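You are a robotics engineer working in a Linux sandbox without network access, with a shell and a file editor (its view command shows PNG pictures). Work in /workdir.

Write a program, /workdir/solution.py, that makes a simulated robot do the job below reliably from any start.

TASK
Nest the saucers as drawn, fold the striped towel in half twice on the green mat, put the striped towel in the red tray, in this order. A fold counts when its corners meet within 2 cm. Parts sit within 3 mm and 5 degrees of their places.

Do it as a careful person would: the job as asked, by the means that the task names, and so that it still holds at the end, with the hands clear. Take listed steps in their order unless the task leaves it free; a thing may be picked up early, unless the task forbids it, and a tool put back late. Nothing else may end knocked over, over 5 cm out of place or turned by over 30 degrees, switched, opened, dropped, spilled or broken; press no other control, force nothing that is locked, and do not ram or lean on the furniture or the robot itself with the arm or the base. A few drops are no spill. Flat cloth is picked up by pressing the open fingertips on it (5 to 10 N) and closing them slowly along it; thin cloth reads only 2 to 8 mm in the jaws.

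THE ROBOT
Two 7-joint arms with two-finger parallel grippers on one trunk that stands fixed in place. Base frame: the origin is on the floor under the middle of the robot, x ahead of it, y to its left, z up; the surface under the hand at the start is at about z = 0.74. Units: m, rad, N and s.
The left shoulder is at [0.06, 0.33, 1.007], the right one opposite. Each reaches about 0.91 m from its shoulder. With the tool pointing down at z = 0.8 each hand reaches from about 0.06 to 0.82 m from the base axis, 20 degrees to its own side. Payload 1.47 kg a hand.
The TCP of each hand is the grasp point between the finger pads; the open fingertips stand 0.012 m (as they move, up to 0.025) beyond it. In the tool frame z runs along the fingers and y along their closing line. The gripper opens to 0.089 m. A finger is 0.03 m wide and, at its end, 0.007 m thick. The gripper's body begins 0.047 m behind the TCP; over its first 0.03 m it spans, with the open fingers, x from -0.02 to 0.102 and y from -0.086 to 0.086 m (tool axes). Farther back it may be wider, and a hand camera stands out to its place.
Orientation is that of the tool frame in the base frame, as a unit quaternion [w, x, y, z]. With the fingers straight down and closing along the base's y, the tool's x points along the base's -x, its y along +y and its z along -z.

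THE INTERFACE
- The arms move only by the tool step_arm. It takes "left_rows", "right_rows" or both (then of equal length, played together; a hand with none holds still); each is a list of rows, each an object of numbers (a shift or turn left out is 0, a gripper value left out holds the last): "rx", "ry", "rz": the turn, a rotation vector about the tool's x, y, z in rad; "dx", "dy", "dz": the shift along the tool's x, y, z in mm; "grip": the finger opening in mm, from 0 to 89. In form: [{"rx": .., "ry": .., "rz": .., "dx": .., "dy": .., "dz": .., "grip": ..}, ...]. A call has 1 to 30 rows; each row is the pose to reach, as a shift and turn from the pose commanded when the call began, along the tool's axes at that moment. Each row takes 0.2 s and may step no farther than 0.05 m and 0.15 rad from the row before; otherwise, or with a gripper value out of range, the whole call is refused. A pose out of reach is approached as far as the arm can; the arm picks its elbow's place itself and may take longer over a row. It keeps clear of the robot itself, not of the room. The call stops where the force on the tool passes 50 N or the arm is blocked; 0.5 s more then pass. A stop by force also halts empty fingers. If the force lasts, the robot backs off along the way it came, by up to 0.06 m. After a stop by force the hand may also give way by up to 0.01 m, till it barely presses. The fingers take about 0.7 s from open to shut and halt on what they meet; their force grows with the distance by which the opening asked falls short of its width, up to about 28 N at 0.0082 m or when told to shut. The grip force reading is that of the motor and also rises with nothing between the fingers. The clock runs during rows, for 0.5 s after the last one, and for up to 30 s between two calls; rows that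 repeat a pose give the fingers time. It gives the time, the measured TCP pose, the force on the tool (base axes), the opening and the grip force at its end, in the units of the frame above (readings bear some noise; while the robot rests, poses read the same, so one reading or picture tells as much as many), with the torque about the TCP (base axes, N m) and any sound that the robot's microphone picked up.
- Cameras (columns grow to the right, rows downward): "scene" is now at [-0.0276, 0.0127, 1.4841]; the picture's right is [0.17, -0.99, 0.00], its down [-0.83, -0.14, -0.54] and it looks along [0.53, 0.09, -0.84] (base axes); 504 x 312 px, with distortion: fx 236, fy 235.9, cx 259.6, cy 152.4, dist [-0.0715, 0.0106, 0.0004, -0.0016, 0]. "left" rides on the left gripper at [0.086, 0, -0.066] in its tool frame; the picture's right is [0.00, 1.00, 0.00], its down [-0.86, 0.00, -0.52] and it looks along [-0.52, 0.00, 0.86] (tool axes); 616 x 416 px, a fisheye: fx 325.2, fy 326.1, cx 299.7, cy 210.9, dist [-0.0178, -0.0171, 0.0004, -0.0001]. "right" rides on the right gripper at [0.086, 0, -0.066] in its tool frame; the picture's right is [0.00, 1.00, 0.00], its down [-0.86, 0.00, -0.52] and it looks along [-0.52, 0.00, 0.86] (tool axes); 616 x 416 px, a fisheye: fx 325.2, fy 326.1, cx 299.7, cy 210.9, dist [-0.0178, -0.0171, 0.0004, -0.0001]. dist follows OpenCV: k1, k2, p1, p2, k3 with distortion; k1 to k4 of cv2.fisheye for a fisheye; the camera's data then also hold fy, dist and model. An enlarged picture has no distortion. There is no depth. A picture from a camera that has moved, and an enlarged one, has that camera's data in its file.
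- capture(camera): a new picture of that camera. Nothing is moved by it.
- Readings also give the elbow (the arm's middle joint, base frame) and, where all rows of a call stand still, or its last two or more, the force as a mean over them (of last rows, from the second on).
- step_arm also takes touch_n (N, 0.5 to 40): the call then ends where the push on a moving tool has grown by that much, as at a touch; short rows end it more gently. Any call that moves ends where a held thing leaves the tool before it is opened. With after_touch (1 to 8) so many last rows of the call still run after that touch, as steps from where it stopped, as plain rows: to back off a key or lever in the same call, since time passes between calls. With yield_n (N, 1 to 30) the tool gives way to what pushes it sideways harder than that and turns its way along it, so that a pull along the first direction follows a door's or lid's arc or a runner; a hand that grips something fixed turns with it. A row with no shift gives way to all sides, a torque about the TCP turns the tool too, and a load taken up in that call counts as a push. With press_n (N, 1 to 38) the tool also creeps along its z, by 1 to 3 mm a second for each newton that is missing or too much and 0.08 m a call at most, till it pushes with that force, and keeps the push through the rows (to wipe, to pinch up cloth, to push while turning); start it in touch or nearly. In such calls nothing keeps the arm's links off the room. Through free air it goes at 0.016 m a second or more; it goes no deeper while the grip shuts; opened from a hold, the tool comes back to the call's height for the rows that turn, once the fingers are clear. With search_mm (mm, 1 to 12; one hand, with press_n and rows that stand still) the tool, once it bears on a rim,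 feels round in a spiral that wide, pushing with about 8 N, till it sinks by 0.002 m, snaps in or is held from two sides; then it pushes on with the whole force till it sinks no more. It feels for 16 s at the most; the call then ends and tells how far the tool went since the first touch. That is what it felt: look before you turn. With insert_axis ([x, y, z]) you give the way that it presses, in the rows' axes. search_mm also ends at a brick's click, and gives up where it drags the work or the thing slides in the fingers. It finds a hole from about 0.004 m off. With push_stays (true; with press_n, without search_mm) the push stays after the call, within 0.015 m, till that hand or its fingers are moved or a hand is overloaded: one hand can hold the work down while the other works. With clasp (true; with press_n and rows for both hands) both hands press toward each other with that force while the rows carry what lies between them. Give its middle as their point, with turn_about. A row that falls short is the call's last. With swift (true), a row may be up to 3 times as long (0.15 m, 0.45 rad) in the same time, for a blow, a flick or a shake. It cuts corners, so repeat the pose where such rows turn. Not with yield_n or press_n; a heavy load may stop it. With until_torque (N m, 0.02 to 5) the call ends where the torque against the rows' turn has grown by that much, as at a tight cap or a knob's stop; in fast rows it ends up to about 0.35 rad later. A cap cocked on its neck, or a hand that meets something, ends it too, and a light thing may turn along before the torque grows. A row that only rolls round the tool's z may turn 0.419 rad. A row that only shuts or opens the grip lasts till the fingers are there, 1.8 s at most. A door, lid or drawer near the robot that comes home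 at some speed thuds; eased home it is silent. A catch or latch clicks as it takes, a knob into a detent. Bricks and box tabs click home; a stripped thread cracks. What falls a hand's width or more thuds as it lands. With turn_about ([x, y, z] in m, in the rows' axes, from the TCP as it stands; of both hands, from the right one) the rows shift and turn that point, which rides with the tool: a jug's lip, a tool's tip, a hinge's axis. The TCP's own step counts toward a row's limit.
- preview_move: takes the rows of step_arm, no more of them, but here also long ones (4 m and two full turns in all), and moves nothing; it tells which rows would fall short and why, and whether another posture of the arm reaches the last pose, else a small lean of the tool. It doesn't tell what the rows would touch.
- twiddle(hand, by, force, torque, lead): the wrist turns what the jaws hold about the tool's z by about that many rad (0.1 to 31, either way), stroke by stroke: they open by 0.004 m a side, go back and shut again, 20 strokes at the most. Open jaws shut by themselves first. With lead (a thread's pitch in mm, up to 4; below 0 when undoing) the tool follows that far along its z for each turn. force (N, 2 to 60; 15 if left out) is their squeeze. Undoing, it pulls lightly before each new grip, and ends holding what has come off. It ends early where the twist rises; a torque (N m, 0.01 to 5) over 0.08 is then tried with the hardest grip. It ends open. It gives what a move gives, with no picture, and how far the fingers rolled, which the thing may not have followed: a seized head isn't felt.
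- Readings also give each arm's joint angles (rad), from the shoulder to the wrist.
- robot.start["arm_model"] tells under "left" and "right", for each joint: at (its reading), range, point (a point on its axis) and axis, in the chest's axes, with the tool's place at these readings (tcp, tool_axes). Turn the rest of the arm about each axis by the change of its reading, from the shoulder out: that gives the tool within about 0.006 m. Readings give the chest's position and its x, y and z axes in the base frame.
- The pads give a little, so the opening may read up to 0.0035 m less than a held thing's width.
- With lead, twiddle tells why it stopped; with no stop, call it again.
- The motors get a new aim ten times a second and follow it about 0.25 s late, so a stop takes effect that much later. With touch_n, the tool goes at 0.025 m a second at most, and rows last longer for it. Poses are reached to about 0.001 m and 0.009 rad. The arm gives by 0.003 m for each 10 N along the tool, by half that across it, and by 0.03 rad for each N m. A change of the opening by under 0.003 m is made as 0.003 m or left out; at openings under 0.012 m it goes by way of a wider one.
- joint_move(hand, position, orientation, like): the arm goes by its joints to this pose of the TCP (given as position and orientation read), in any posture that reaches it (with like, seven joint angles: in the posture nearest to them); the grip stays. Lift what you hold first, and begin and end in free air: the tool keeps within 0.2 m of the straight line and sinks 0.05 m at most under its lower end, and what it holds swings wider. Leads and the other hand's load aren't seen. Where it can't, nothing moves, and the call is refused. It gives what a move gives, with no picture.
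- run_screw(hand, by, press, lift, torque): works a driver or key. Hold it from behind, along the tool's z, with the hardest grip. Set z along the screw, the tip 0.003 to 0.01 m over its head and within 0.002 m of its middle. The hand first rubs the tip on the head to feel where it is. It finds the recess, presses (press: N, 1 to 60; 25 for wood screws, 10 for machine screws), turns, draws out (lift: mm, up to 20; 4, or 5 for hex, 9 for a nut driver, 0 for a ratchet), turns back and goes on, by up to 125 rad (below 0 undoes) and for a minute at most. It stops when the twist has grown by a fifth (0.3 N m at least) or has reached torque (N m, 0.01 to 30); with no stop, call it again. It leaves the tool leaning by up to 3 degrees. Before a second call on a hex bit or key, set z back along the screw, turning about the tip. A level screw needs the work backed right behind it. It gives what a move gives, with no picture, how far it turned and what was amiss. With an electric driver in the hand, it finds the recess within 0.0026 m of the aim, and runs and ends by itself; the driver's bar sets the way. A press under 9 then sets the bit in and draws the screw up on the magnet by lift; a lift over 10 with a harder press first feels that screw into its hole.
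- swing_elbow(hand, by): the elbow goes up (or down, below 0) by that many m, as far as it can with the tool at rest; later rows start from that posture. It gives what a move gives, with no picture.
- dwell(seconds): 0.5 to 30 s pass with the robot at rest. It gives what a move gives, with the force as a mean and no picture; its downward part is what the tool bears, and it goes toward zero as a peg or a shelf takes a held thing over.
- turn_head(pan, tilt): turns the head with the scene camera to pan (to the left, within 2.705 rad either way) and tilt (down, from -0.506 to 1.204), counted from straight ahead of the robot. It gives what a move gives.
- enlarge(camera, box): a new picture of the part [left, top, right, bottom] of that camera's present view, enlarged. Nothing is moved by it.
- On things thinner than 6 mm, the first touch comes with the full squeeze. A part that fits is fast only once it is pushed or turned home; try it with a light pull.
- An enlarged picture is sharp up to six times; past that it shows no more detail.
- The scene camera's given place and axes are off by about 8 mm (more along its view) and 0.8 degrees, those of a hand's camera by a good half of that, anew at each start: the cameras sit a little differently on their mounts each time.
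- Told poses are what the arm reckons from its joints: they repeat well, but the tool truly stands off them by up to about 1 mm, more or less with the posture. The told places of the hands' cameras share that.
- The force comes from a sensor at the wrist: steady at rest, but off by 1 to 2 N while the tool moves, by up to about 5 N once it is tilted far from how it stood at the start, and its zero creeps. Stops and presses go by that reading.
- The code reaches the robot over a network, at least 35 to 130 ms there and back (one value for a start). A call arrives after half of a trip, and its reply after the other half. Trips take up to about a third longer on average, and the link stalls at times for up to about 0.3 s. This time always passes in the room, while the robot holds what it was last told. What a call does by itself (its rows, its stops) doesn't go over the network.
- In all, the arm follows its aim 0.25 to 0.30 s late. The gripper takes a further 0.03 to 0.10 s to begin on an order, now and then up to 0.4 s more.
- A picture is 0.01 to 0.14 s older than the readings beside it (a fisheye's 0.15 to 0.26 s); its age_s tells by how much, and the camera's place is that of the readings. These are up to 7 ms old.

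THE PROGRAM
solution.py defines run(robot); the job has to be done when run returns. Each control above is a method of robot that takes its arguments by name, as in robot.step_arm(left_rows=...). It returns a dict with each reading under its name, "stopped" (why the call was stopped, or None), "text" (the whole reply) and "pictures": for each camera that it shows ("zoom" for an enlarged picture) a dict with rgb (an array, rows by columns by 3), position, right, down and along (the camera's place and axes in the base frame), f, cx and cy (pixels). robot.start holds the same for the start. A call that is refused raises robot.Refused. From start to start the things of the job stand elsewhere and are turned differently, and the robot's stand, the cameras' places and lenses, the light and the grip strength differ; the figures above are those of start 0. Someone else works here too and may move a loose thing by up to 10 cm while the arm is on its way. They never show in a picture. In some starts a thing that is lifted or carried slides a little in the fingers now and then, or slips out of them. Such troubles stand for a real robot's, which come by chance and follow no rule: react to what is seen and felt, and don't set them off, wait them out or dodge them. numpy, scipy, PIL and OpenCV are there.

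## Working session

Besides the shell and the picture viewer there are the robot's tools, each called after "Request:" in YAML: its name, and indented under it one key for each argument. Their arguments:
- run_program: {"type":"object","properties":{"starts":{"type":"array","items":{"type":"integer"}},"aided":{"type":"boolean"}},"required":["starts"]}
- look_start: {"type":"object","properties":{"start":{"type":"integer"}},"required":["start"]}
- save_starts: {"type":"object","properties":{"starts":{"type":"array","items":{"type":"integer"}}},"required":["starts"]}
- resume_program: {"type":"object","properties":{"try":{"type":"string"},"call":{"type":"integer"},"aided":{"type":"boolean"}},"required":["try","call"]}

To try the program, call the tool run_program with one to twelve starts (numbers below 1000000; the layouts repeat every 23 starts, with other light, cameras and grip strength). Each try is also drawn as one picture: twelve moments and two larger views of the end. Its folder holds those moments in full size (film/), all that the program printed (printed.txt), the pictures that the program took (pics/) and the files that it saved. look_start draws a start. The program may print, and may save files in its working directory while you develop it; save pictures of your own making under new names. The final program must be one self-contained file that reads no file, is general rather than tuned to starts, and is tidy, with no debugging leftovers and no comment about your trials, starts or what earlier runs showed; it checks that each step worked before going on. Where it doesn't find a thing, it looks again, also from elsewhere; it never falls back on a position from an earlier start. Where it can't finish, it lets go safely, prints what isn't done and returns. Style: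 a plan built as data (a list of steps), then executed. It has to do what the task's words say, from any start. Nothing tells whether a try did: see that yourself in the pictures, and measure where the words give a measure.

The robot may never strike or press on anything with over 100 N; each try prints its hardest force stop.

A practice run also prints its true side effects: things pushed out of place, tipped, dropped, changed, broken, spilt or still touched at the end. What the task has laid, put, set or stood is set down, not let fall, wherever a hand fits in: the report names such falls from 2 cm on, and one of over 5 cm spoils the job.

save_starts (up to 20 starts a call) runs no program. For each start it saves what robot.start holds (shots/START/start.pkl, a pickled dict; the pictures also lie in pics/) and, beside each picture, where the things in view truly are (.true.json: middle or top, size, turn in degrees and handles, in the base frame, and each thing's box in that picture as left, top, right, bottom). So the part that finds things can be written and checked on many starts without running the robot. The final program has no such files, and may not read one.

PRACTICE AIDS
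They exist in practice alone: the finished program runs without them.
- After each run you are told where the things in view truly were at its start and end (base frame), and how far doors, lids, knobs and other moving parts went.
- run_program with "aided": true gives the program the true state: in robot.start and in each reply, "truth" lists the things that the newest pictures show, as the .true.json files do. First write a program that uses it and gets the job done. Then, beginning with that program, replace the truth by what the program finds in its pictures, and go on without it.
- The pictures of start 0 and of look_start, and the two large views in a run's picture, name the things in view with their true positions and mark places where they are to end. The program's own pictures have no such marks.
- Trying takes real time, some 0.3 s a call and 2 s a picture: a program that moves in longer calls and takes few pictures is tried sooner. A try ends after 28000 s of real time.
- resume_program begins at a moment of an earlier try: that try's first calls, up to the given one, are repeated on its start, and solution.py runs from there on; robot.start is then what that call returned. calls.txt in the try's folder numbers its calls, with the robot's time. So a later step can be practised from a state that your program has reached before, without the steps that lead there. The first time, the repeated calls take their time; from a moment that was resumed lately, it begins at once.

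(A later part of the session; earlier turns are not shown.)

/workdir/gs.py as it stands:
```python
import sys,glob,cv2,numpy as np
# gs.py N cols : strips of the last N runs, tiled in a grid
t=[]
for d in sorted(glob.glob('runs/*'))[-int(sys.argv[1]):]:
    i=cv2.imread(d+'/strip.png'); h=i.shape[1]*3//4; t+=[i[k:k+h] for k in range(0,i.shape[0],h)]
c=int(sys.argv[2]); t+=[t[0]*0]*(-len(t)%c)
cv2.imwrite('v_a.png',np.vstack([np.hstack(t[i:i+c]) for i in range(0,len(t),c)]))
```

View /workdir/v_a.png

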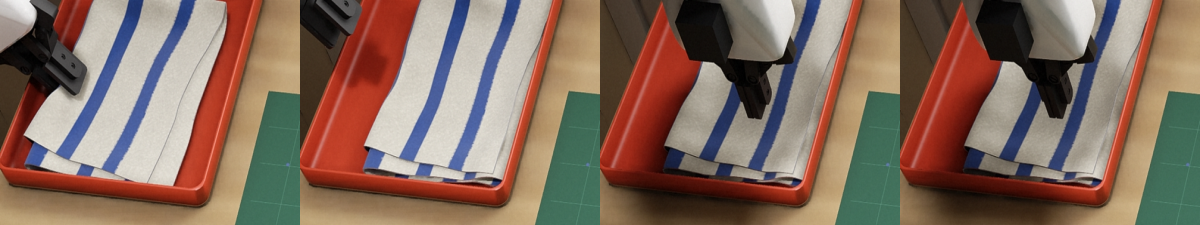

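```bash
cd /workdir; ls; ls src; wc -l src/*.py; cat b.sh; cat lg.sh; cat t.sh
```

```text
__pycache__
b.sh
dev
ed.py
gs.py
hz.py
hz2.py
k1.py
k2.py
k3.py
kin.py
last.sh
lg.sh
mk.py
mont.py
pics
runs
sheet.py
shots
show.sh
sl.sh
solution.py
src
ss.py
st.py
start0
t.sh
v.sh
v_a.png
v_b.png
a_head.py
b_arms.py
c_view.py
d_mat.py
e_round.py
f_towel.py
g_job.py
h_nest.py
i_fold.py
j_plan.py
   59 src/a_head.py
  188 src/b_arms.py
   72 src/c_view.py
  146 src/d_mat.py
  145 src/e_round.py
   90 src/f_towel.py
   41 src/g_job.py
  250 src/h_nest.py
  305 src/i_fold.py
   54 src/j_plan.py
 1350 total
cd /workdir; (cat src/*.py dev/z_log.py; for f in $2; do cat dev/$f.py; done; echo "DEV=dict($1)") > solution.py; python3 -m py_compile solution.py && python3 -m pyflakes solution.py 2>/dev/null | head
for d in $(ls -d runs/* | tail -${1:-1}); do echo "== $d"; grep -vE "^  [0-9]" $d/log.txt | grep -E "${2:-.}" | cut -c1-240 | tr -s ' '; done
cd /workdir; sh lg.sh 1 "^(P|END|CRASH|  +#)"; rm -f v_a.png; python3 gs.py 1 ${1:-4} 2>/dev/null
```

```bash
cd /workdir; cat dev/clean_v1.py | sed -n 1,520p
```

```text
"""Nest the saucers, fold the striped towel twice on the green mat, and put it in the red tray.

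Lengths are in metres and angles in radians; finger gaps are in millimetres, as the robot takes them.
"""
from collections import Counter, namedtuple
from functools import partial

import cv2
import numpy as np
from scipy.optimize import least_squares
from scipy.spatial.transform import Rotation

PI = np.pi
X, Y, Z = np.eye(3)
HANDS = ("left", "right")

TABLE = 0.740
BOARD = TABLE + 0.006
MAT_SIZE = np.array([0.40, 0.48])
TRAY_SIZE = np.array([0.27, 0.21])
TRAY_RIM = TABLE + 0.025
TOWEL_DEPTH, TOWEL_WIDTH = 0.30, 0.42


class Trouble(Exception):
    """A step did not go as it should."""


def level(vector):
    """The horizontal unit vector along a vector."""
    flat = np.array([vector[0], vector[1], 0.0])
    return flat / np.linalg.norm(flat)


def leftward(vector):
    return np.cross(Z, vector)


def heading(vector):
    return np.arctan2(vector[1], vector[0])


def along(angle):
    return np.array([np.cos(angle), np.sin(angle), 0.0])


def at(point, height):
    return np.array([point[0], point[1], height])


def apart(a, b):
    """The horizontal distance between two points."""
    return float(np.hypot(a[0] - b[0], a[1] - b[1]))


def unit(vectors):
    return vectors / np.linalg.norm(vectors, axis=-1, keepdims=True)


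# ---------------------------------------------------------------------------------------------- arms

FINGER = 0.024
WRIST_TO_TIPS = 0.271
COMFORTABLE_REACH = 0.695
SHORTEST_REACH = 0.21
SHOULDERS = {"left": np.array([0.06, 0.33, 1.007]), "right": np.array([0.06, -0.33, 1.007])}
SIDE = {"left": 1, "right": -1}
PARKED_JOINTS = [-0.46, -0.3, 0.0, 2.2, 0.0, 1.2, -0.46]


def finger_length(gap):
    """How far the fingertips stand beyond the TCP at this gap."""
    return float(np.interp(gap, [0, 6, 15, 30, 45, 60, 75, 89],
                           [0.0242, 0.0249, 0.0253, 0.0249, 0.0235, 0.0211, 0.0172, 0.0122]))


def tool_axes(yaw, lean):
    """The axes of a tool that points down, is turned by yaw, and whose fingers lean along the vector lean."""
    tilt = Rotation.from_rotvec([lean[1], -lean[0], 0.0])
    return (tilt * Rotation.from_euler("z", yaw)).as_matrix() @ np.diag([-1.0, 1.0, -1.0])


def lean_of(direction):
    """The lean that points the fingers along this direction."""
    sideways = np.hypot(direction[0], direction[1])
    return direction[:2] / max(sideways, 1e-9) * np.arctan2(sideways, -direction[2])


def facing(hand, camera_side):
    """The yaw, within the wrist's range, that puts the hand's camera on this side of the fingers."""
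    yaw = heading(camera_side) - PI
    return yaw + 2 * PI * np.round((2.6 * SIDE[hand] - yaw) / (2 * PI))


def pose(point, yaw, lean=(0.0, 0.0), gap=None):
    """A hand's pose: the point between its fingertips, its yaw and its lean. Wide jaws are shorter: give their gap."""
    shortfall = 0.0 if gap is None else FINGER - finger_length(gap)
    return np.r_[point + tool_axes(yaw, lean)[:, 2] * shortfall, yaw, lean[0], lean[1]]


def shifted(hand_pose, shift):
    return np.r_[hand_pose[:3] + shift, hand_pose[3:]]


def within_reach(hand, hand_pose):
    """The pose, with the fingers leaning outward or inward as much as the arm needs to get there."""
    lean = hand_pose[4:].copy()
    for _ in range(80):
        wrist = hand_pose[:3] - tool_axes(hand_pose[3], lean)[:, 2] * WRIST_TO_TIPS - SHOULDERS[hand]
        if np.linalg.norm(wrist) > COMFORTABLE_REACH:
            lean += 0.01 * X[:2]
        elif np.hypot(wrist[0], wrist[1]) < SHORTEST_REACH:
            lean -= 0.01 * level(hand_pose[:3] - SHOULDERS[hand])[:2]
        else:
            break
    return np.r_[hand_pose[:4], lean]


def row(start, goal):
    """The row of step_arm that leads from one pose to another."""
    first, last = tool_axes(start[3], start[4:]), tool_axes(goal[3], goal[4:])
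    shift = first.T @ (goal[:3] - last[:, 2] * FINGER - start[:3] + first[:, 2] * FINGER)
    turn = Rotation.from_matrix(first.T @ last).as_rotvec()
    return dict(zip(("dx", "dy", "dz", "rx", "ry", "rz"), map(float, np.r_[shift * 1000, turn])))


def in_rows(starts, goals, stride):
    """The way from one pose for each hand to another, in steps that are short enough for a row."""
    change = goals - starts
    turn = np.abs(change[:, 3]) + 1.2 * np.linalg.norm(change[:, 4:], axis=1)
    count = int(max(np.linalg.norm(change[:, :3], axis=1).max() / stride, turn.max() / 0.13)) + 1
    return list(np.linspace(starts, goals, count + 1)[1:])


class Arms:
    """Both arms, moved by poses in the base frame."""

    def __init__(self, robot):
        self.robot = robot
        self.readings = robot.start

    def pose(self, hand):
        w, x, y, z = self.readings[hand + "_orientation"]
        axes = Rotation.from_quat([x, y, z, w]).as_matrix()
        lean = lean_of(axes[:, 2])
        upright = np.diag([-1.0, 1.0, -1.0]) @ tool_axes(0.0, lean).T @ axes
        point = np.array(self.readings[hand + "_position"]) + axes[:, 2] * FINGER
        return np.r_[point, facing(hand, upright[:, 0]), lean]

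    def axes(self, hand):
        now = self.pose(hand)
        return tool_axes(now[3], now[4:])

    def gap(self, hand):
        return self.readings[hand + "_opening"] * 1000

    def holds(self, hand):
        return self.gap(hand) > 0.8 and self.readings[hand + "_finger_force"] > 3

    def step(self, rows, **options):
        """One call of step_arm. Returns why it stopped early, or None."""
        self.readings = self.robot.step_arm(**{hand + "_rows": rows[hand] for hand in rows}, **options)
        return self.readings["stopped"]

    def follow(self, paths, stride=0.04, grip=None, **options):
        """Lead the hands together through lists of poses, a stride a row. Returns why they stopped early, or None."""
        hands = list(paths)
        keys = np.array([[self.pose(hand)] + list(paths[hand]) for hand in hands]).swapaxes(0, 1)
        track = [keys[0]]
        for a, b in zip(keys[:-1], keys[1:]):
            for goal in in_rows(a, b, stride):
                track += in_rows(track[-1], np.array([within_reach(*pair) for pair in zip(hands, goal)]), stride)
        track = track[1:]
        while track:
            count = min(len(track), 30)
            while np.abs(track[count - 1][:, 3] - track[0][:, 3]).max() > 2.6:
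                count -= 1
            part, track = track[:count], track[count:]
            rows = {hand: [row(self.pose(hand), goal[i]) for goal in part] for i, hand in enumerate(hands)}
            if grip is not None:
                rows = {hand: [dict(entry, grip=float(grip)) for entry in rows[hand]] for hand in hands}
            stopped = self.step(rows, **options)
            if stopped:
                return stopped
            for i, hand in enumerate(hands):
                if np.linalg.norm(self.pose(hand)[:3] - part[-1][i, :3]) > 0.012 and "press_n" not in options:
                    raise Trouble(f"the {hand} hand does not get to {np.round(part[-1][i, :3], 2)}")
        return None

    def move(self, goals, stride=0.04, **options):
        return self.follow({hand: [goal] for hand, goal in goals.items()}, stride, **options)

    def grip(self, hands, gap):
        self.step({hand: [{"grip": float(gap)}] * 2 for hand in hands})

    def settle(self):
        self.readings = self.robot.dwell(seconds=0.5)

    def press(self, hands, force):
        self.step({hand: [{}] * 5 for hand in hands}, press_n=force)

    def raise_elbow(self, hand, by):
        self.readings = self.robot.swing_elbow(hand=hand, by=by)

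    def rise(self, hands, height, stride=0.025):
        """Go straight up to a height, whatever drops from the fingers on the way."""
        for _ in range(3):
            low = [hand for hand in hands if self.pose(hand)[2] < height - 0.005]
            if not low or not self.move({hand: np.r_[at(self.pose(hand), height), self.pose(hand)[3:]]
                                         for hand in low}, stride):
                return

    def draw_back(self, hands, distance):
        """Draw the fingers back along their own length."""
        self.move({hand: shifted(self.pose(hand), -self.axes(hand)[:, 2] * distance) for hand in hands}, 0.02)

    def parked(self, hand, camera_side=X):
        yaw = np.clip(facing(hand, camera_side) * SIDE[hand], 1.2, 5.0) * SIDE[hand]
        return pose(np.array([0.40, 0.50 * SIDE[hand], 0.98]), yaw)

    def park(self, **camera_sides):
        """Take the hands out of the scene camera's view, and turn those named toward facing as asked."""
        self.rise(HANDS, TABLE + 0.13)
        goals = {hand: self.parked(hand, camera_sides.get(hand, -along(self.pose(hand)[3]))) for hand in HANDS}
        clear = {hand: shifted(self.pose(hand), Y * SIDE[hand] * 0.14 + Z * 0.04) for hand in HANDS
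                 if self.pose(hand)[1] * SIDE[hand] < 0.25}
        if len(clear) == 2:
            self.move(clear)
        goals = {hand: goal for hand, goal in goals.items() if np.abs(goal - self.pose(hand)).max() > 0.02}
        if goals:
            self.move(goals)
        for hand in HANDS:
            if abs(self.readings[hand + "_joint angles"][2]) > 0.3:
                self.take_posture(hand, self.pose(hand))

    def take_posture(self, hand, goal):
        """Go to a parked pose by the joints, with the elbow up and the wrist not wound round."""
        x, y, z, w = Rotation.from_matrix(tool_axes(goal[3], goal[4:])).as_quat()
        like = PARKED_JOINTS[:6] + [PARKED_JOINTS[6] + abs(goal[3]) - PI]
        self.readings = self.robot.joint_move(hand=hand, position=list(goal[:3] + Z * FINGER),
                                              orientation=[w, x, y, z], like=like)

    def unwind(self):
        for hand in HANDS:
            self.take_posture(hand, self.parked(hand))


# ---------------------------------------------------------------------------------------------- cameras

class View:
    """A picture with its camera's geometry, corrected by the error of the camera's mount."""

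    def __init__(self, camera, picture, body, mount=np.zeros(6)):
        self.camera, self.picture, self.body = camera, picture, body
        self.rgb = np.asarray(picture["rgb"], np.float32)
        self.told_axes = np.array([picture["right"], picture["down"], picture["along"]]).T
        self.remount(mount)

    def remount(self, mount):
        """mount: the camera's shift and turn, in the axes of its body."""
        self.position = np.array(self.picture["position"]) + self.body @ mount[:3]
        self.axes = Rotation.from_rotvec(self.body @ mount[3:]).as_matrix() @ self.told_axes
        return self

    def project(self, points):
        local = (np.asarray(points, float) - self.position) @ self.axes
        depth = np.maximum(local[..., 2], 1e-6)
        a, b = local[..., 0] / depth, local[..., 1] / depth
        k = self.picture.get("dist")
        if k is not None and self.picture.get("model") == "fisheye":
            radius = np.hypot(a, b) + 1e-12
            t = np.arctan(radius)
            scale = t * (1 + k[0] * t ** 2 + k[1] * t ** 4 + k[2] * t ** 6 + k[3] * t ** 8) / radius
            a, b = a * scale, b * scale
        elif k is not None:
            r2 = np.minimum(a * a + b * b, 2.5)
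            scale = 1 + k[0] * r2 + k[1] * r2 ** 2 + k[4] * r2 ** 3
            a, b = (a * scale + 2 * k[2] * a * b + k[3] * (r2 + 2 * a * a),
                    b * scale + k[2] * (r2 + 2 * b * b) + 2 * k[3] * a * b)
        focal = self.picture["f"]
        return np.stack([focal * a + self.picture["cx"], self.picture.get("fy", focal) * b + self.picture["cy"]], -1)

    def colours(self, points):
        """The colours at a two-dimensional array of points; black outside the picture."""
        pixels = np.clip(self.project(points), -10, 5000).astype(np.float32)
        return cv2.remap(self.rgb, pixels[..., 0], pixels[..., 1], cv2.INTER_LINEAR)


class Eyes:
    """The cameras, with what has been learnt about their mounts."""

    def __init__(self, robot):
        self.robot = robot
        self.mounts = {camera: np.zeros(6) for camera in ("scene",) + HANDS}
        self.head = None

    def look(self, camera):
        picture = self.robot.capture(camera=camera)["pictures"][camera]
        body = np.array([picture["right"], picture["down"], picture["along"]]).T
        view = View(camera, picture, body, self.mounts[camera])
        if camera == "scene":
            self.head = view
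        return view

    def aim_head(self, point):
        self.robot.turn_head(pan=float(np.clip(heading(point), -1.0, 1.0)),
                             tilt=float(np.clip(np.arctan2(0.74, np.hypot(point[0], point[1]) + 0.03), 0.5, 1.15)))
        return self.look("scene")

    def enlarge(self, centre, half_x, half_y):
        """The scene camera's enlarged picture of a rectangle of the table."""
        corners = [centre + X * i * half_x + Y * j * half_y for i in (-1, 1) for j in (-1, 1)]
        pixels = self.head.remount(self.mounts["scene"]).project(corners)
        size = np.array(self.head.rgb.shape[1::-1])
        box = np.r_[np.clip(pixels.min(0), 0, size - 40), np.clip(pixels.max(0), 40, size)]
        picture = self.robot.enlarge(camera="scene", box=[int(side) for side in box])["pictures"]["zoom"]
        return View("scene", picture, self.head.body, self.mounts["scene"])


# ---------------------------------------------------------------------------------------------- mat and tray

class Rectangle(namedtuple("Rectangle", "centre angle size")):
    """A level rectangle whose first side runs about along x."""

    @property
    def axes(self):
        return np.array([along(self.angle), along(self.angle + PI / 2)])

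    def local(self, points):
        return (np.asarray(points) - self.centre) @ self.axes.T

    def point(self, ahead, left):
        return self.centre + np.array([ahead, left]) @ self.axes

    def inset(self, points):
        """How far inside the rectangle the points lie."""
        return (self.size / 2 - np.abs(self.local(points))).min(-1)

    def sides(self):
        """Each side's outward normal, its distance from the centre and its half length."""
        return [(self.axes[i] * sign, self.size[i] / 2, self.size[1 - i] / 2) for i in (0, 1) for sign in (1, -1)]


def grid(centre, half_x, half_y, cell):
    """Points that cover a level rectangle, rows along x and columns along y."""
    xs, ys = np.arange(-half_x, half_x, cell), np.arange(-half_y, half_y, cell)
    return centre + xs[:, None, None] * X + ys[None, :, None] * Y


def tints(rgb):
    """How much greener than red, and than blue, colours are, whatever their brightness."""
    logs = np.log(np.maximum(rgb, 0) + 8.0)
    return logs[..., 1] - logs[..., 0], logs[..., 1] - logs[..., 2]


def is_mat(rgb):
    over_red, over_blue = tints(rgb)
    return (over_red > 0.27) & (over_blue > -0.12)


def is_red(rgb):
    over_red, over_blue = tints(rgb)
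    return (over_red < -0.55) & (over_blue < 0.6)


def tidy(mask, size):
    """The mask without specks and threads under this size."""
    return cv2.morphologyEx(mask.astype(np.uint8), cv2.MORPH_OPEN, np.ones((size, size), np.uint8))


def largest_patch(mask):
    count, labels, stats, _ = cv2.connectedComponentsWithStats(mask.astype(np.uint8), connectivity=4)
    return labels == 1 + np.argmax(stats[1:, cv2.CC_STAT_AREA]) if count > 1 else np.zeros(mask.shape, bool)


def bounding_rectangle(points):
    (_, _), (_, _), degrees = cv2.minAreaRect(points[:, :2].astype(np.float32))
    frame = Rectangle(at(np.zeros(2), points[0, 2]), (np.radians(degrees) + PI / 4) % (PI / 2) - PI / 4, None)
    low, high = np.percentile(frame.local(points), [0.2, 99.8], axis=0)
    return Rectangle(frame.point(*(low + high) / 2), frame.angle, high - low)


def rough_mat(view):
    """The mat, placed by its right edge since the towel may hide its left one; None if it is not in view."""
    points = grid(np.array([0.55, 0.0, TABLE]), 0.5, 0.8, 0.004)
    patch = largest_patch(tidy(is_mat(cv2.blur(view.colours(points), (3, 3))), 5))
    if patch.sum() * 0.004 ** 2 < 0.3 * MAT_SIZE.prod():
        return None
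    seen = bounding_rectangle(points[patch])
    return Rectangle(seen.point(0.0, (MAT_SIZE[1] - seen.size[1]) / 2), seen.angle, MAT_SIZE)


def mat_edges(view, mat, search):
    """Where the mat meets the bare table: the number of the side, and the ray in the camera's axes."""
    offsets = np.arange(-search - 0.006, search + 0.006, 0.0005)
    found = []
    for number, (normal, distance, half) in enumerate(mat.sides()):
        bases = mat.centre + normal * distance + np.arange(0.012 - half, half - 0.01, 0.008)[:, None] * leftward(normal)
        lines = bases[:, None] + offsets[:, None] * normal
        rgb = np.mean([view.colours(lines + leftward(normal) * shift) for shift in (-0.002, 0.0, 0.002)], axis=0)
        over_red, over_blue = tints(rgb)
        green, wood = is_mat(rgb), (over_red < 0.0) & (over_red > -0.45) & (over_blue > 0.07)
        for line, red, inside, outside in zip(lines, rgb[..., 0], green, wood):
            ends = np.flatnonzero(inside[:-20] & inside[3:-17] & outside[17:-3] & outside[20:])
            if len(ends) == 0:
                continue
            first = ends[len(ends) // 2] if ends[-1] - ends[0] < 20 else ends[0]
            profile = red[first:first + 21]
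            dark, light = profile[:4].mean(), profile[-4:].mean()
            if light > 1.6 * dark:
                edge = line[first] + normal * 0.0005 * (np.sum(np.clip((light - profile) / (light - dark), 0, 1)) - 0.5)
                found.append((number, *unit((edge - view.position) @ view.axes)))
    return np.array(found).reshape(-1, 4)


def calibrate(views, mat):
    """Find the mat and the errors of the cameras' mounts together, so that all views agree on the mat's edges."""
    cameras = sorted({view.camera for view in views})
    spreads = np.concatenate([np.repeat([0.008, 0.014] if camera == "scene" else [0.004, 0.008], 3)
                              for camera in cameras])

    def unpack(values):
        mounts = dict(zip(cameras, values[5:].reshape(-1, 6)))
        for view in views:
            view.remount(mounts[view.camera])
        return Rectangle(at(values, TABLE), values[2], values[3:5]), mounts

    def misses(values):
        sides = unpack(values)[0].sides()
        normals, distances = np.array([side[0] for side in sides]), np.array([side[1] for side in sides])
        parts = []
        for view, found in zip(views, edges):
            rays, numbers = found[:, 1:] @ view.axes.T, found[:, 0].astype(int)
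            points = view.position + rays * ((TABLE - view.position[2]) / rays[:, 2:])
            parts.append(((points - at(values, TABLE)) * normals[numbers]).sum(1) - distances[numbers])
        return np.concatenate(parts)

    def residuals(values, tolerance):
        miss = misses(values) / tolerance
        return np.r_[0.5 * np.sign(miss) * np.sqrt(np.log1p(miss ** 2)),
                     values[5:] / spreads, (values[3:5] - MAT_SIZE) / 0.001]

    values = np.r_[mat.centre[:2], mat.angle, MAT_SIZE, np.zeros(len(spreads))]
    for search, tolerances in ((0.045, (0.02, 0.005)), (0.012, (0.002,)), (0.004, (0.0007,))):
        edges = [mat_edges(view, unpack(values)[0], search) for view in views]
        for tolerance in tolerances:
            values = least_squares(residuals, values, args=(tolerance,), x_scale=0.005, max_nfev=25).x
    miss = np.abs(misses(values))
    if min(len(found) for found in edges) < 15 or np.median(miss) > 0.0015:
        raise Trouble("the cameras do not agree on the mat")
    return unpack(values)


def find_tray(view):
    """The tray's rim, placed by its far and left sides since the walls show at the others; None if not in view."""
    points = grid(np.array([0.65, 0.3, TRAY_RIM]), 0.45, 0.5, 0.003)
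    patch = largest_patch(tidy(is_red(cv2.blur(view.colours(points), (3, 3))), 3))
    if patch.sum() < 1000:
        return None
    seen = bounding_rectangle(points[patch])
    if np.abs(seen.size - TRAY_SIZE).max() > 0.04:
        return None
    return Rectangle(seen.point(*(seen.size - TRAY_SIZE) / 2), seen.angle, TRAY_SIZE)


# ---------------------------------------------------------------------------------------------- round things

# A round thing is placed by the centre of its rim. Its shape gives its radius, the radius of the rim's edge that
# is fitted, the rim's height over its foot, and the height of the seat that takes the next thing's foot.
Shape = namedtuple("Shape", "radius edge rim seat")
Sighting = namedtuple("Sighting", "centre axis support")

SAUCER = Shape(0.029, 0.02555, 0.018, 0.0135)
LID = Shape(0.0285, 0.0285, 0.013, 0.0)
STAND = Shape(0.042, 0.0402, 0.014, 0.009)
HUES = {"red": 0, "orange": 25, "yellow": 50, "green": 132, "blue": 224}


def shape_of(name):
    return {"lid": LID, "stand": STAND}.get(name, SAUCER)


def hue_and_saturation(rgb):
    hsv = cv2.cvtColor(np.ascontiguousarray(rgb, np.float32) / 255, cv2.COLOR_RGB2HSV)
    return hsv[..., 0], hsv[..., 1] * hsv[..., 2] / (hsv[..., 2] + 0.05)


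def true_colours(view, points):
    """The colours at these points, freed of the cast that the picture's whitest pixels have."""
    pixels = view.rgb[::3, ::3].reshape(-1, 3)
    pale = pixels.min(1) - np.ptp(pixels, axis=1)
    white = pixels[pale >= np.percentile(pale, 99)].mean(0)
    return view.colours(points) / np.clip(white / white.mean(), 0.87, 1.13)


def hue_gap(hue, other):
    return np.abs((hue - other + 180) % 360 - 180)


def spokes(axis, count=72):
    first = unit(np.cross(axis, Y))
    angles = np.arange(count) * 2 * PI / count
    return np.cos(angles)[:, None] * first + np.sin(angles)[:, None] * np.cross(axis, first)


def ring_mean(image, inner, outer, cell):
    reach = np.arange(-int(outer / cell) - 1, int(outer / cell) + 2) * cell
    distance = np.hypot(reach[:, None], reach[None])
    kernel = ((distance >= inner) & (distance <= outer)).astype(np.float32)
    return cv2.filter2D(image.astype(np.float32), -1, kernel / kernel.sum(), borderType=cv2.BORDER_CONSTANT)


def candidates(view, name, centre, half, count=4):
    """The likeliest places of a round thing within a square at the height of centre, the best first."""
    cell = 0.0015
    points = grid(centre, half, half, cell)
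    rgb = true_colours(view, points)
    hue, saturation = hue_and_saturation(rgb)
    if name == "lid":
        pale = rgb.min(-1) / 255 * (saturation < 0.17)
```

```bash
cd /workdir; cat src/e_round.py | sed -n 50,200p; cat src/f_towel.py src/g_job.py
```

```text
    cell = 0.0015
    points = grid(centre, half, half, cell)
    rgb = true_colours(view, points)
    hue, saturation = hue_and_saturation(rgb)
    if name == "lid":
        pale = rgb.min(-1) / 255 * (saturation < 0.17)
        score = ring_mean(pale, 0.0, 0.026, cell) - ring_mean(pale, 0.031, 0.040, cell)
        score -= 2 * ring_mean(saturation > 0.3, 0.0, 0.026, cell)
        score -= 0.7 * ring_mean((saturation > 0.5) & ~is_mat(rgb), 0.024, 0.031, cell)
    elif name == "stand":
        brown = (hue_gap(hue, 22) < 25) & (saturation > 0.2)
        score = ring_mean(brown, 0.0, 0.040, cell) - ring_mean(brown, 0.046, 0.056, cell)
    else:
        tinted = np.clip(saturation - 0.14, 0, 0.3) / 0.3 * np.exp(-(hue_gap(hue, HUES[name]) / 15) ** 2)
        score = ring_mean(tinted, 0.025, 0.030, cell) - 1.5 * ring_mean(saturation > 0.25, 0.0, 0.021, cell)
    places = []
    while len(places) < count and score.max() > 0.08:
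        places.append(points[np.unravel_index(np.argmax(score), score.shape)])
        score[np.linalg.norm(points - places[-1], axis=-1) < 0.03] = 0.0
    return places


def rim_edges(view, shape, centre, axis, search):
    """Rays to the edges that are seen near a rim."""
    offsets = np.arange(-search - 0.001, search + 0.0011, 0.0002)
    lines = centre + spokes(axis)[:, None] * (shape.edge + offsets[:, None])
    rgb = cv2.GaussianBlur(view.colours(lines), (9, 1), 1.5)
    if shape is SAUCER:
        rising = hue_and_saturation(rgb)[1] * 200
    elif shape is LID:
        rising = -rgb.min(-1)
    else:
        rising = rgb[..., 1] * 0.6 - rgb[..., 0] * 1.4
    strength = rising[:, 6:] - rising[:, :-6]
    best = np.argmax(strength * np.exp(-0.5 * (offsets[3:-3] / search) ** 2), axis=1)
    found = []
    for line, profile, i in zip(lines, strength, best):
        if 0 < i < len(profile) - 1 and profile[i] > 10:
            near = slice(max(i - 4, 0), i + 5)
            weights = np.maximum(profile[near] - 0.7 * profile[i], 0)
            found.append(unit(weights @ line[3:-3][near] / weights.sum() - view.position))
    return np.array(found)


def fit_round(view, shape, centre, axis=Z, height_spread=0.003, tilt_spread=0.2):
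    """Fit a rim to the picture, from a guess that is good to some millimetres."""
    def unpack(values):
        return values[:3], unit(np.r_[values[3:], 1.0])

    def misses(values):
        middle, normal = unpack(values)
        offset = view.position - middle
        return np.linalg.norm(offset - rays * (offset @ normal / (rays @ normal))[:, None], axis=1) - shape.edge

    def residuals(values, tolerance):
        miss = misses(values) / tolerance
        return np.r_[0.6 * np.sign(miss) * np.sqrt(np.log1p(miss ** 2)),
                     (values[2] - guess[2]) / height_spread, (values[3:] - guess[3:]) / tilt_spread]

    values = guess = np.r_[centre, axis[:2] / axis[2]]
    for search in (0.006, 0.004, 0.002, 0.001):
        rays = rim_edges(view, shape, *unpack(values), search)
        if len(rays) < 15:
            return Sighting(centre, axis, 0.0)
        values = least_squares(residuals, values, args=(search / 3.5,), x_scale=[0.001] * 3 + [0.03] * 2,
                               max_nfev=15).x
    return Sighting(*unpack(values), float(np.sum(np.abs(misses(values)) < 0.0006)) / len(spokes(Z)))


def looks_like(view, name, sighting):
    """Whether a fitted rim is well seen and holds the colours of the named thing."""
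    def colours(radii):
        return hue_and_saturation(true_colours(view, sighting.centre + spokes(sighting.axis)[:, None] * np.c_[radii]))

    if sighting.support < 0.45:
        return False
    if name == "stand":
        hue, saturation = colours([0.032, 0.035, 0.038])
        return np.mean((hue_gap(hue, 22) < 25) & (saturation > 0.12)) > 0.5
    if np.median(colours([0.008, 0.014, 0.020])[1]) > 0.25:
        return False
    hue, saturation = colours([0.026, 0.0265] if name == "lid" else [0.026, 0.027, 0.028])
    if name == "lid":
        return np.mean(saturation > 0.3) < 0.2
    return np.mean((saturation > 0.3) & (hue_gap(hue, HUES[name]) < (22 if name in ("green", "blue") else 12))) > 0.35


def find_round(view, name, centre, half, **spreads):
    """The named thing within a square about centre, at about that height; None if it is not seen there."""
    for place in candidates(view, name, centre, half):
        sighting = fit_round(view, shape_of(name), place, **spreads)
        if looks_like(view, name, sighting):
            return sighting
    return None


# ---------------------------------------------------------------------------------------------- the towel in a picture

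CELL = 0.0015


class Towel(namedtuple("Towel", "far_left near_left near_right far_right")):
    """The outline of the towel as it lies. Its stripes run from its right edge to its left."""

    @property
    def centre(self):
        return np.mean(self, axis=0)

    @property
    def ahead(self):
        return level(self.far_left + self.far_right - self.near_left - self.near_right)

    @property
    def left(self):
        return level(self.far_left + self.near_left - self.far_right - self.near_right)

    def misfit(self, depth, width):
        """By how much the worst of its edges differs from those of a rectangle of this size."""
        edges = [apart(self[i], self[(i + 1) % 4]) for i in range(4)]
        return np.abs(np.array(edges) - [depth, width, depth, width]).max()


def is_stripe(rgb):
    over_red, over_blue = tints(rgb)
    return (over_blue < -0.25) & (over_red - over_blue > 0.38)


def closed(mask, size):
    disc = cv2.getStructuringElement(cv2.MORPH_ELLIPSE, (size, size))
    return cv2.morphologyEx(mask.astype(np.uint8), cv2.MORPH_CLOSE, disc) > 0


def towel_ground(mat):
    """The part of the table where the towel can lie."""
    return grid(at(mat.point(0.06, 0.16), TABLE + 0.003), 0.32, 0.39, CELL)


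def towel_patch(view, mat, points):
    """Which of the points the towel covers, and which its stripes."""
    rgb = cv2.GaussianBlur(view.colours(points), (5, 5), 0.8)
    stripes = tidy(is_stripe(rgb), 3) > 0
    striped = largest_patch(closed(stripes, 41))
    between = tidy(striped & ~stripes, 9) > 0
    if between.sum() < 200:
        return None, None
    colours = np.stack(tints(rgb), -1)
    inset = mat.inset(points)
    white = np.median(colours[between], axis=0)
    wood = np.median(colours[(inset < -0.01) & (inset > -0.04) & (mat.local(points)[..., 0] > 0.2)], axis=0)
    pale = np.linalg.norm(colours - white, axis=-1) < 0.55 * np.linalg.norm(wood - white)
    brightness = np.median(rgb[between][:, 0])
    near_stripes = cv2.distanceTransform((~striped).astype(np.uint8), cv2.DIST_L2, 3) * CELL < 0.075
    cloth = np.where(inset > 0.003, ~is_mat(rgb) & ~is_red(rgb), pale & (rgb[..., 0] > 0.3 * brightness))
    patch = largest_patch(tidy(closed((cloth | stripes) & near_stripes, 5), 5))
    return patch, stripes & patch


def stripe_direction(stripes):
    """The direction of the stripes: toward the left or, once the towel has been turned for the tray, ahead."""
    by_x, by_y = np.gradient(cv2.GaussianBlur(stripes.astype(np.float32), (0, 0), 2.5))
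    direction = leftward(along(0.5 * np.arctan2(2 * np.sum(by_x * by_y), np.sum(by_x ** 2 - by_y ** 2))))
    return direction if direction @ (X + Y) > 0 else -direction


def find_towel(view, mat):
    """The towel's outline; None if it is not seen."""
    points = towel_ground(mat)
    patch, stripes = towel_patch(view, mat, points)
    if patch is None:
        return None
    left = stripe_direction(stripes)
    covered = at(np.zeros(2), TABLE) + points[patch] * [1, 1, 0]
    corners = []
    for ahead_sign, left_sign in ((1, 1), (-1, 1), (-1, -1), (1, -1)):
        outward = level(left * left_sign - leftward(left) * ahead_sign)
        corners.append(covered[np.argsort(covered @ outward)[-6:]].mean(0) + outward * 0.003)
    return Towel(*corners)


def has_moved(shows, before, after, points):
    """Whether a colour shows where it did not before. Arms in the view only hide things, so they do not count."""
    old, new = (shows(cv2.GaussianBlur(view.colours(points), (5, 5), 0.8)) for view in (before, after))
    strange = tidy(new & ~cv2.dilate(old.astype(np.uint8), np.ones((5, 5), np.uint8)).astype(bool), 3)
    return strange.sum() > 0.025 * old.sum()


# ---------------------------------------------------------------------------------------------- the job's state

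class Job:
    """The robot, and what is known about the table."""

    def __init__(self, robot):
        self.arms, self.eyes = Arms(robot), Eyes(robot)
        self.mat = None
        self.stack = None
        self.nested = []
        self.handled = set()
        self.watched = None
        self.towel_view = None

    def hand_view(self):
        self.arms.settle()
        return self.eyes.look("right")

    def table_view(self):
        return self.eyes.enlarge(self.watched, 0.25, 0.30)


def survey(job):
    """Find the mat, and learn from its edges how the cameras sit on their mounts."""
    arms, eyes = job.arms, job.eyes
    arms.unwind()
    for aim in ((0.5, 0.0), (0.5, -0.3), (0.5, 0.3), (0.8, 0.0)):
        mat = rough_mat(eyes.aim_head(aim))
        if mat is not None:
            break
    else:
        raise Trouble("the green mat is not in sight")
    eyes.aim_head(mat.centre)
    views = [eyes.enlarge(mat.point(0.0, 0.04), 0.25, 0.30)]
    for yaw, ahead, height in ((-1.5 * PI, 0.0, 0.96), (-PI, -0.02, 0.96), (-0.3, 0.03, 0.90), (-PI / 2, 0.0, 0.96)):
        arms.move({"right": pose(at(mat.point(ahead, -0.14), height), yaw)}, grip=89)
        views.append(job.hand_view())
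    job.mat, mounts = calibrate(views, mat)
    eyes.mounts.update(mounts)
```

```bash
cd /workdir; cat src/h_nest.py
```

```text
# ---------------------------------------------------------------------------------------------- nesting

NESTING_ORDER = ("blue", "green", "yellow", "orange", "red", "lid")
LOOKING_HEIGHT = 0.06
GIVE_AT_TOUCH = 0.0006

# How a thing is held: the gap to come with, to squeeze with and that it then reads; the fingertips' height over its
# rim; and how much nearer to the hand's camera the rim looks, since its near side shows from a slant.
Hold = namedtuple("Hold", "wide tight width tips slant")
BY_THE_WALL = Hold(76, 54, 58, -0.011, 0.0005)
BY_THE_KNOB = Hold(40, 8, 13, 0.007, 0.0025)


def hold_of(name):
    return BY_THE_KNOB if name == "lid" else BY_THE_WALL


def upright(sighting):
    """The sighting, with a tilt that is too small to be told from none left out."""
    return sighting._replace(axis=Z) if sighting.axis[2] > np.cos(0.045) else sighting


def loose_things(job):
    """Where the scene camera shows the stand, if it is still bare, and the things that are not yet nested."""
    job.arms.park()
    centre = at(job.mat.point(-0.02, -0.30), BOARD + SAUCER.rim)
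    view = job.eyes.enlarge(centre, 0.28, 0.30)
    places = {}
    for name in ("stand",) * (not job.nested) + NESTING_ORDER[len(job.nested):]:
        taken = [found[0] for found in places.values() if found]
        places[name] = [place for place in candidates(view, name, at(centre, BOARD + shape_of(name).rim), 0.32)
                        if job.mat.local(place)[0] > -0.24 and not hidden_by_stack(job, view, place)
                        and all(apart(place, other) > 0.03 for other in taken)]
    return places


def search_places(job, name):
    """Places from which the hand's camera covers the board and the table around it."""
    return [at(job.mat.point(ahead, left), BOARD + shape_of(name).rim)
            for ahead, left in ((0.1, -0.33), (0.1, -0.48), (-0.1, -0.48), (-0.1, -0.33), (-0.1, -0.18), (0.1, -0.18))]


def hidden_by_stack(job, view, place):
    if not job.nested:
        return False
    ray = (view.position - place) / (view.position - place)[2]
    return min(apart(place + ray * (height - place[2]), job.stack.centre)
               for height in np.linspace(BOARD + 0.02, job.stack.centre[2], 5)) < 0.03


def free_yaw(place, hold, neighbours, stack):
    """The yaw at which the fingers keep clear of the neighbours, and the gripper's body of the stack."""
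    def room(point, yaw, low, high):
        local = (point - place) @ tool_axes(yaw, (0.0, 0.0))[:, :2]
        local[1] = abs(local[1])
        return np.linalg.norm(local - np.clip(local, low, high))

    def merit(yaw):
        gaps = [room(point, yaw, (-0.015, 0.0), (0.015, hold.wide / 2000 + 0.012)) - 0.03 for point in neighbours]
        if stack is not None:
            gaps.append(0.5 * (room(stack, yaw, (-0.02, 0.0), (0.102, 0.086)) - 0.025))
        return min(gaps + [0.015]) - 0.002 * abs(yaw - liked)

    outward = heading(place - SHOULDERS["right"])
    if apart(place, SHOULDERS["right"]) < SHORTEST_REACH + 0.08:
        liked, yaws = outward - PI, outward - PI + np.arange(-0.7, 0.71, 0.1)
    else:
        liked, yaws = -PI / 2, np.arange(-5.0, outward - 0.6, 0.1)
    return max(yaws, key=merit)


def travel(job, goal, **options):
    """Take the right hand to a pose by a way that passes over the stack."""
    arms = job.arms
    now, height = arms.pose("right"), job.stack.centre[2] + 0.035 if job.stack else 0.0
    height = max(height, TABLE + 0.055)
    way = [np.r_[at(point, max(point[2], height)), point[3:]] for point in (now, goal)]
    return arms.follow({"right": way + [goal]}, 0.035, **options)


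def look_for(job, name, guesses, choose_yaw, **spreads):
    """Find a thing with the hand's camera, and end looking at it from straight over it."""
    for guess in guesses:
        for _ in range(4):
            travel(job, pose(guess + Z * LOOKING_HEIGHT, choose_yaw(guess)), grip=hold_of(name).wide)
            seen = find_round(job.hand_view(), name, guess, 0.15, **spreads)
            if seen is None:
                break
            if apart(seen.centre, guess) < 0.012:
                return upright(seen)
            guess = seen.centre
    raise Trouble(f"the {name} part is not in sight")


def grasp_of(job, name, seen):
    """The pose that grips a thing with the jaws square to its axis, and how far the arm's reach pitches the fingers."""
    hold, yaw = hold_of(name), job.arms.pose("right")[3]
    square = tool_axes(yaw, lean_of(-seen.axis))
    for pitch in sorted(np.arange(-30, 31) * 0.02, key=abs):
        tips = seen.centre + seen.axis * (hold.tips + max(0.0, 0.015 * abs(pitch) - 0.004))
        grasp = pose(tips, yaw, lean_of(square @ [np.sin(pitch), 0.0, np.cos(pitch)]), hold.width)
        if np.array_equal(within_reach("right", grasp), grasp):
            return grasp, abs(pitch)
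    raise Trouble(f"the {name} part is out of reach")


def pick_up(job, name, seen):
    """Grip a thing and lift it. Returns its rim and axis in the tool's axes."""
    arms, hold = job.arms, hold_of(name)
    grasp = grasp_of(job, name, seen)[0]
    arms.move({"right": shifted(grasp, seen.axis * 0.03)}, 0.02)
    blocked = arms.move({"right": grasp}, 0.01, touch_n=5)
    again = fit_round(job.hand_view(), shape_of(name), seen.centre, seen.axis)
    if blocked or again.support < 0.35 or apart(again.centre, seen.centre) > 0.007:
        raise Trouble(f"the {name} part is not between the fingers")
    arms.grip(["right"], hold.tight)
    check_held(job, name)
    held = (seen.centre - arms.pose("right")[:3]) @ arms.axes("right"), seen.axis @ arms.axes("right")
    arms.move({"right": shifted(arms.pose("right"), Z * 0.035)}, 0.015)
    check_held(job, name)
    return held


def bring_out(job, name, seen, neighbours):
    """Set a thing that cannot be gripped squarely where it lies on a free spot of the mat."""
    arms = job.arms
    spots = [job.mat.point(ahead, left) for ahead in (-0.14, -0.07, 0.0) for left in (-0.19, -0.12)]
    spot = max(spots, key=lambda point: min([apart(point, other) for other in neighbours] + [0.09])
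               + min(apart(point, SHOULDERS["right"]), 0.3) - 0.01 * apart(point, seen.centre))
    spot = at(spot, TABLE + shape_of(name).rim)
    down = holding(spot, Z, arms.pose("right")[3], pick_up(job, name, seen))
    arms.follow({"right": [shifted(down, Z * 0.045), shifted(down, Z * 0.015)]}, 0.025)
    arms.move({"right": shifted(down, -Z * 0.008)}, 0.004, touch_n=3)
    release(job, name)
    return spot


def check_held(job, name):
    if not hold_of(name).tight + 1.2 < job.arms.gap("right") < hold_of(name).width + 4:
        raise Trouble(f"the {name} part is not in the fingers")


def release(job, name):
    """Open a hair first: a light thing may jump as the squeeze ends, and the fingers then still cage it."""
    for gap in (hold_of(name).width + 1, hold_of(name).wide):
        job.arms.grip(["right"], gap)


def see_held(job, name, view):
    """The held thing's rim and axis, in the tool's axes and from the fingertips."""
    check_held(job, name)
    hold, axes, tips = hold_of(name), job.arms.axes("right"), job.arms.pose("right")[:3]
    centre = tips + axes[:, 2] * (hold.tips + finger_length(hold.width) - FINGER)
    seen = max((fit_round(view, shape_of(name), centre + axes[:, 0] * shift, -axes[:, 2])
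                for shift in (0.0, -0.006, 0.006)), key=lambda sighting: round(sighting.support, 1))
    if seen.support < 0.4:
        raise Trouble(f"the {name} part does not show in the fingers")
    return (seen.centre - tips) @ axes - X * hold.slant, upright(seen).axis @ axes


def see_stack(job, view, half):
    """Find the top of the stack again; it may have been moved."""
    name = job.nested[-1] if job.nested else "stand"
    seen = find_round(view, name, job.stack.centre, half, axis=job.stack.axis, height_spread=0.002, tilt_spread=0.03)
    return seen and upright(seen)


def holding(centre, axis, yaw, held):
    """The hand's pose that brings a held thing's rim to this centre and axis."""
    lean = np.zeros(2)
    for _ in range(4):
        lean += (tool_axes(yaw, lean) @ held[1] - axis)[:2]
    return pose(centre - tool_axes(yaw, lean) @ held[0], yaw, lean)


def home_of(job, name):
    """Where the rim of a thing is when it sits on top of the stack."""
    below = shape_of(job.nested[-1] if job.nested else "stand")
    rise = below.seat - below.rim + shape_of(name).rim - (0.0015 if name == "lid" else 0.0)
    return job.stack.centre + job.stack.axis * rise


def sits_home(job, name, seen):
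    offset = seen.centre - home_of(job, name)
    return np.hypot(*offset[:2]) < 0.005 and abs(offset[2]) < 0.003 and seen.axis @ job.stack.axis > np.cos(0.065)


def seat(job, name, neighbours):
    """Lower the held thing's foot into the hollow on top of the stack."""
    arms = job.arms
    for _ in range(5):
        yaw = free_yaw(job.stack.centre, hold_of(name), neighbours, None)
        travel(job, pose(job.stack.centre + along(yaw) * 0.055 + Z * (0.05 + hold_of(name).tips), yaw))
        view = job.hand_view()
        held, stack = see_held(job, name, view), see_stack(job, view, 0.15)
        if stack is None:
            raise Trouble("the stack is not in sight")
        moved = apart(stack.centre, job.stack.centre)
        if moved > 0.003 or not job.nested:
            job.stack = stack
        if moved > 0.012:
            continue
        askew = stack.centre - job.stack.centre
        plumbing = np.clip(askew, -0.0006, 0.0006) * [1, 1, 0]
        give = level(stack.centre - SHOULDERS["right"]) * GIVE_AT_TOUCH
        home = holding(home_of(job, name) + askew - plumbing - give, job.stack.axis, yaw, held)
        arms.follow({"right": [shifted(home, Z * 0.025), shifted(home, Z * 0.012)]}, 0.015)
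        arms.move({"right": shifted(home, Z * 0.009)})
        check_held(job, name)
        touched = arms.move({"right": shifted(home, -Z * 0.005)}, 0.002, touch_n=3)
        if touched and arms.pose("right")[2] - home[2] < 0.0022:
            return
        if touched:
            arms.press(["right"], 4)
            if arms.pose("right")[2] - home[2] < 0.002:
                arms.move({"right": shifted(arms.pose("right"), Z * 0.002)})
                return
        arms.rise(["right"], home[2] + 0.025, 0.01)
    raise Trouble(f"the {name} part does not go into its place")


def nest(job, name):
    """Put one saucer, or the lid, on the stack."""
    arms, hold = job.arms, hold_of(name)
    places = loose_things(job)
    neighbours = [found[0] for other, found in places.items() if found and other not in (name, "stand")]
    if not job.nested and name not in job.handled:
        job.stack = look_for(job, "stand", places["stand"] + search_places(job, "stand"), lambda place: -PI / 2,
                             tilt_spread=0.03)

    def choose_yaw(place):
        return free_yaw(place, hold, neighbours, job.stack.centre if apart(place, job.stack.centre) > 0.03 else None)

    guesses = [home_of(job, name)] * (name in job.handled) + places[name] + search_places(job, name)
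    seen = look_for(job, name, guesses, choose_yaw, height_spread=0.006)
    if not sits_home(job, name, seen):
        if grasp_of(job, name, seen)[1] > 0.07 or (name == "lid" and seen.axis[2] < np.cos(0.06)):
            seen = look_for(job, name, [bring_out(job, name, seen, neighbours)], choose_yaw)
        pick_up(job, name, seen)
        job.handled.add(name)
        seat(job, name, neighbours)
        release(job, name)
        arms.rise(["right"], home_of(job, name)[2] + LOOKING_HEIGHT, 0.02)
        seen = find_round(job.hand_view(), name, home_of(job, name), 0.05, axis=job.stack.axis)
        if seen is None or not sits_home(job, name, seen):
            raise Trouble(f"the {name} part does not sit in its place")
    job.stack = job.stack._replace(centre=home_of(job, name))
    job.nested.append(name)
```

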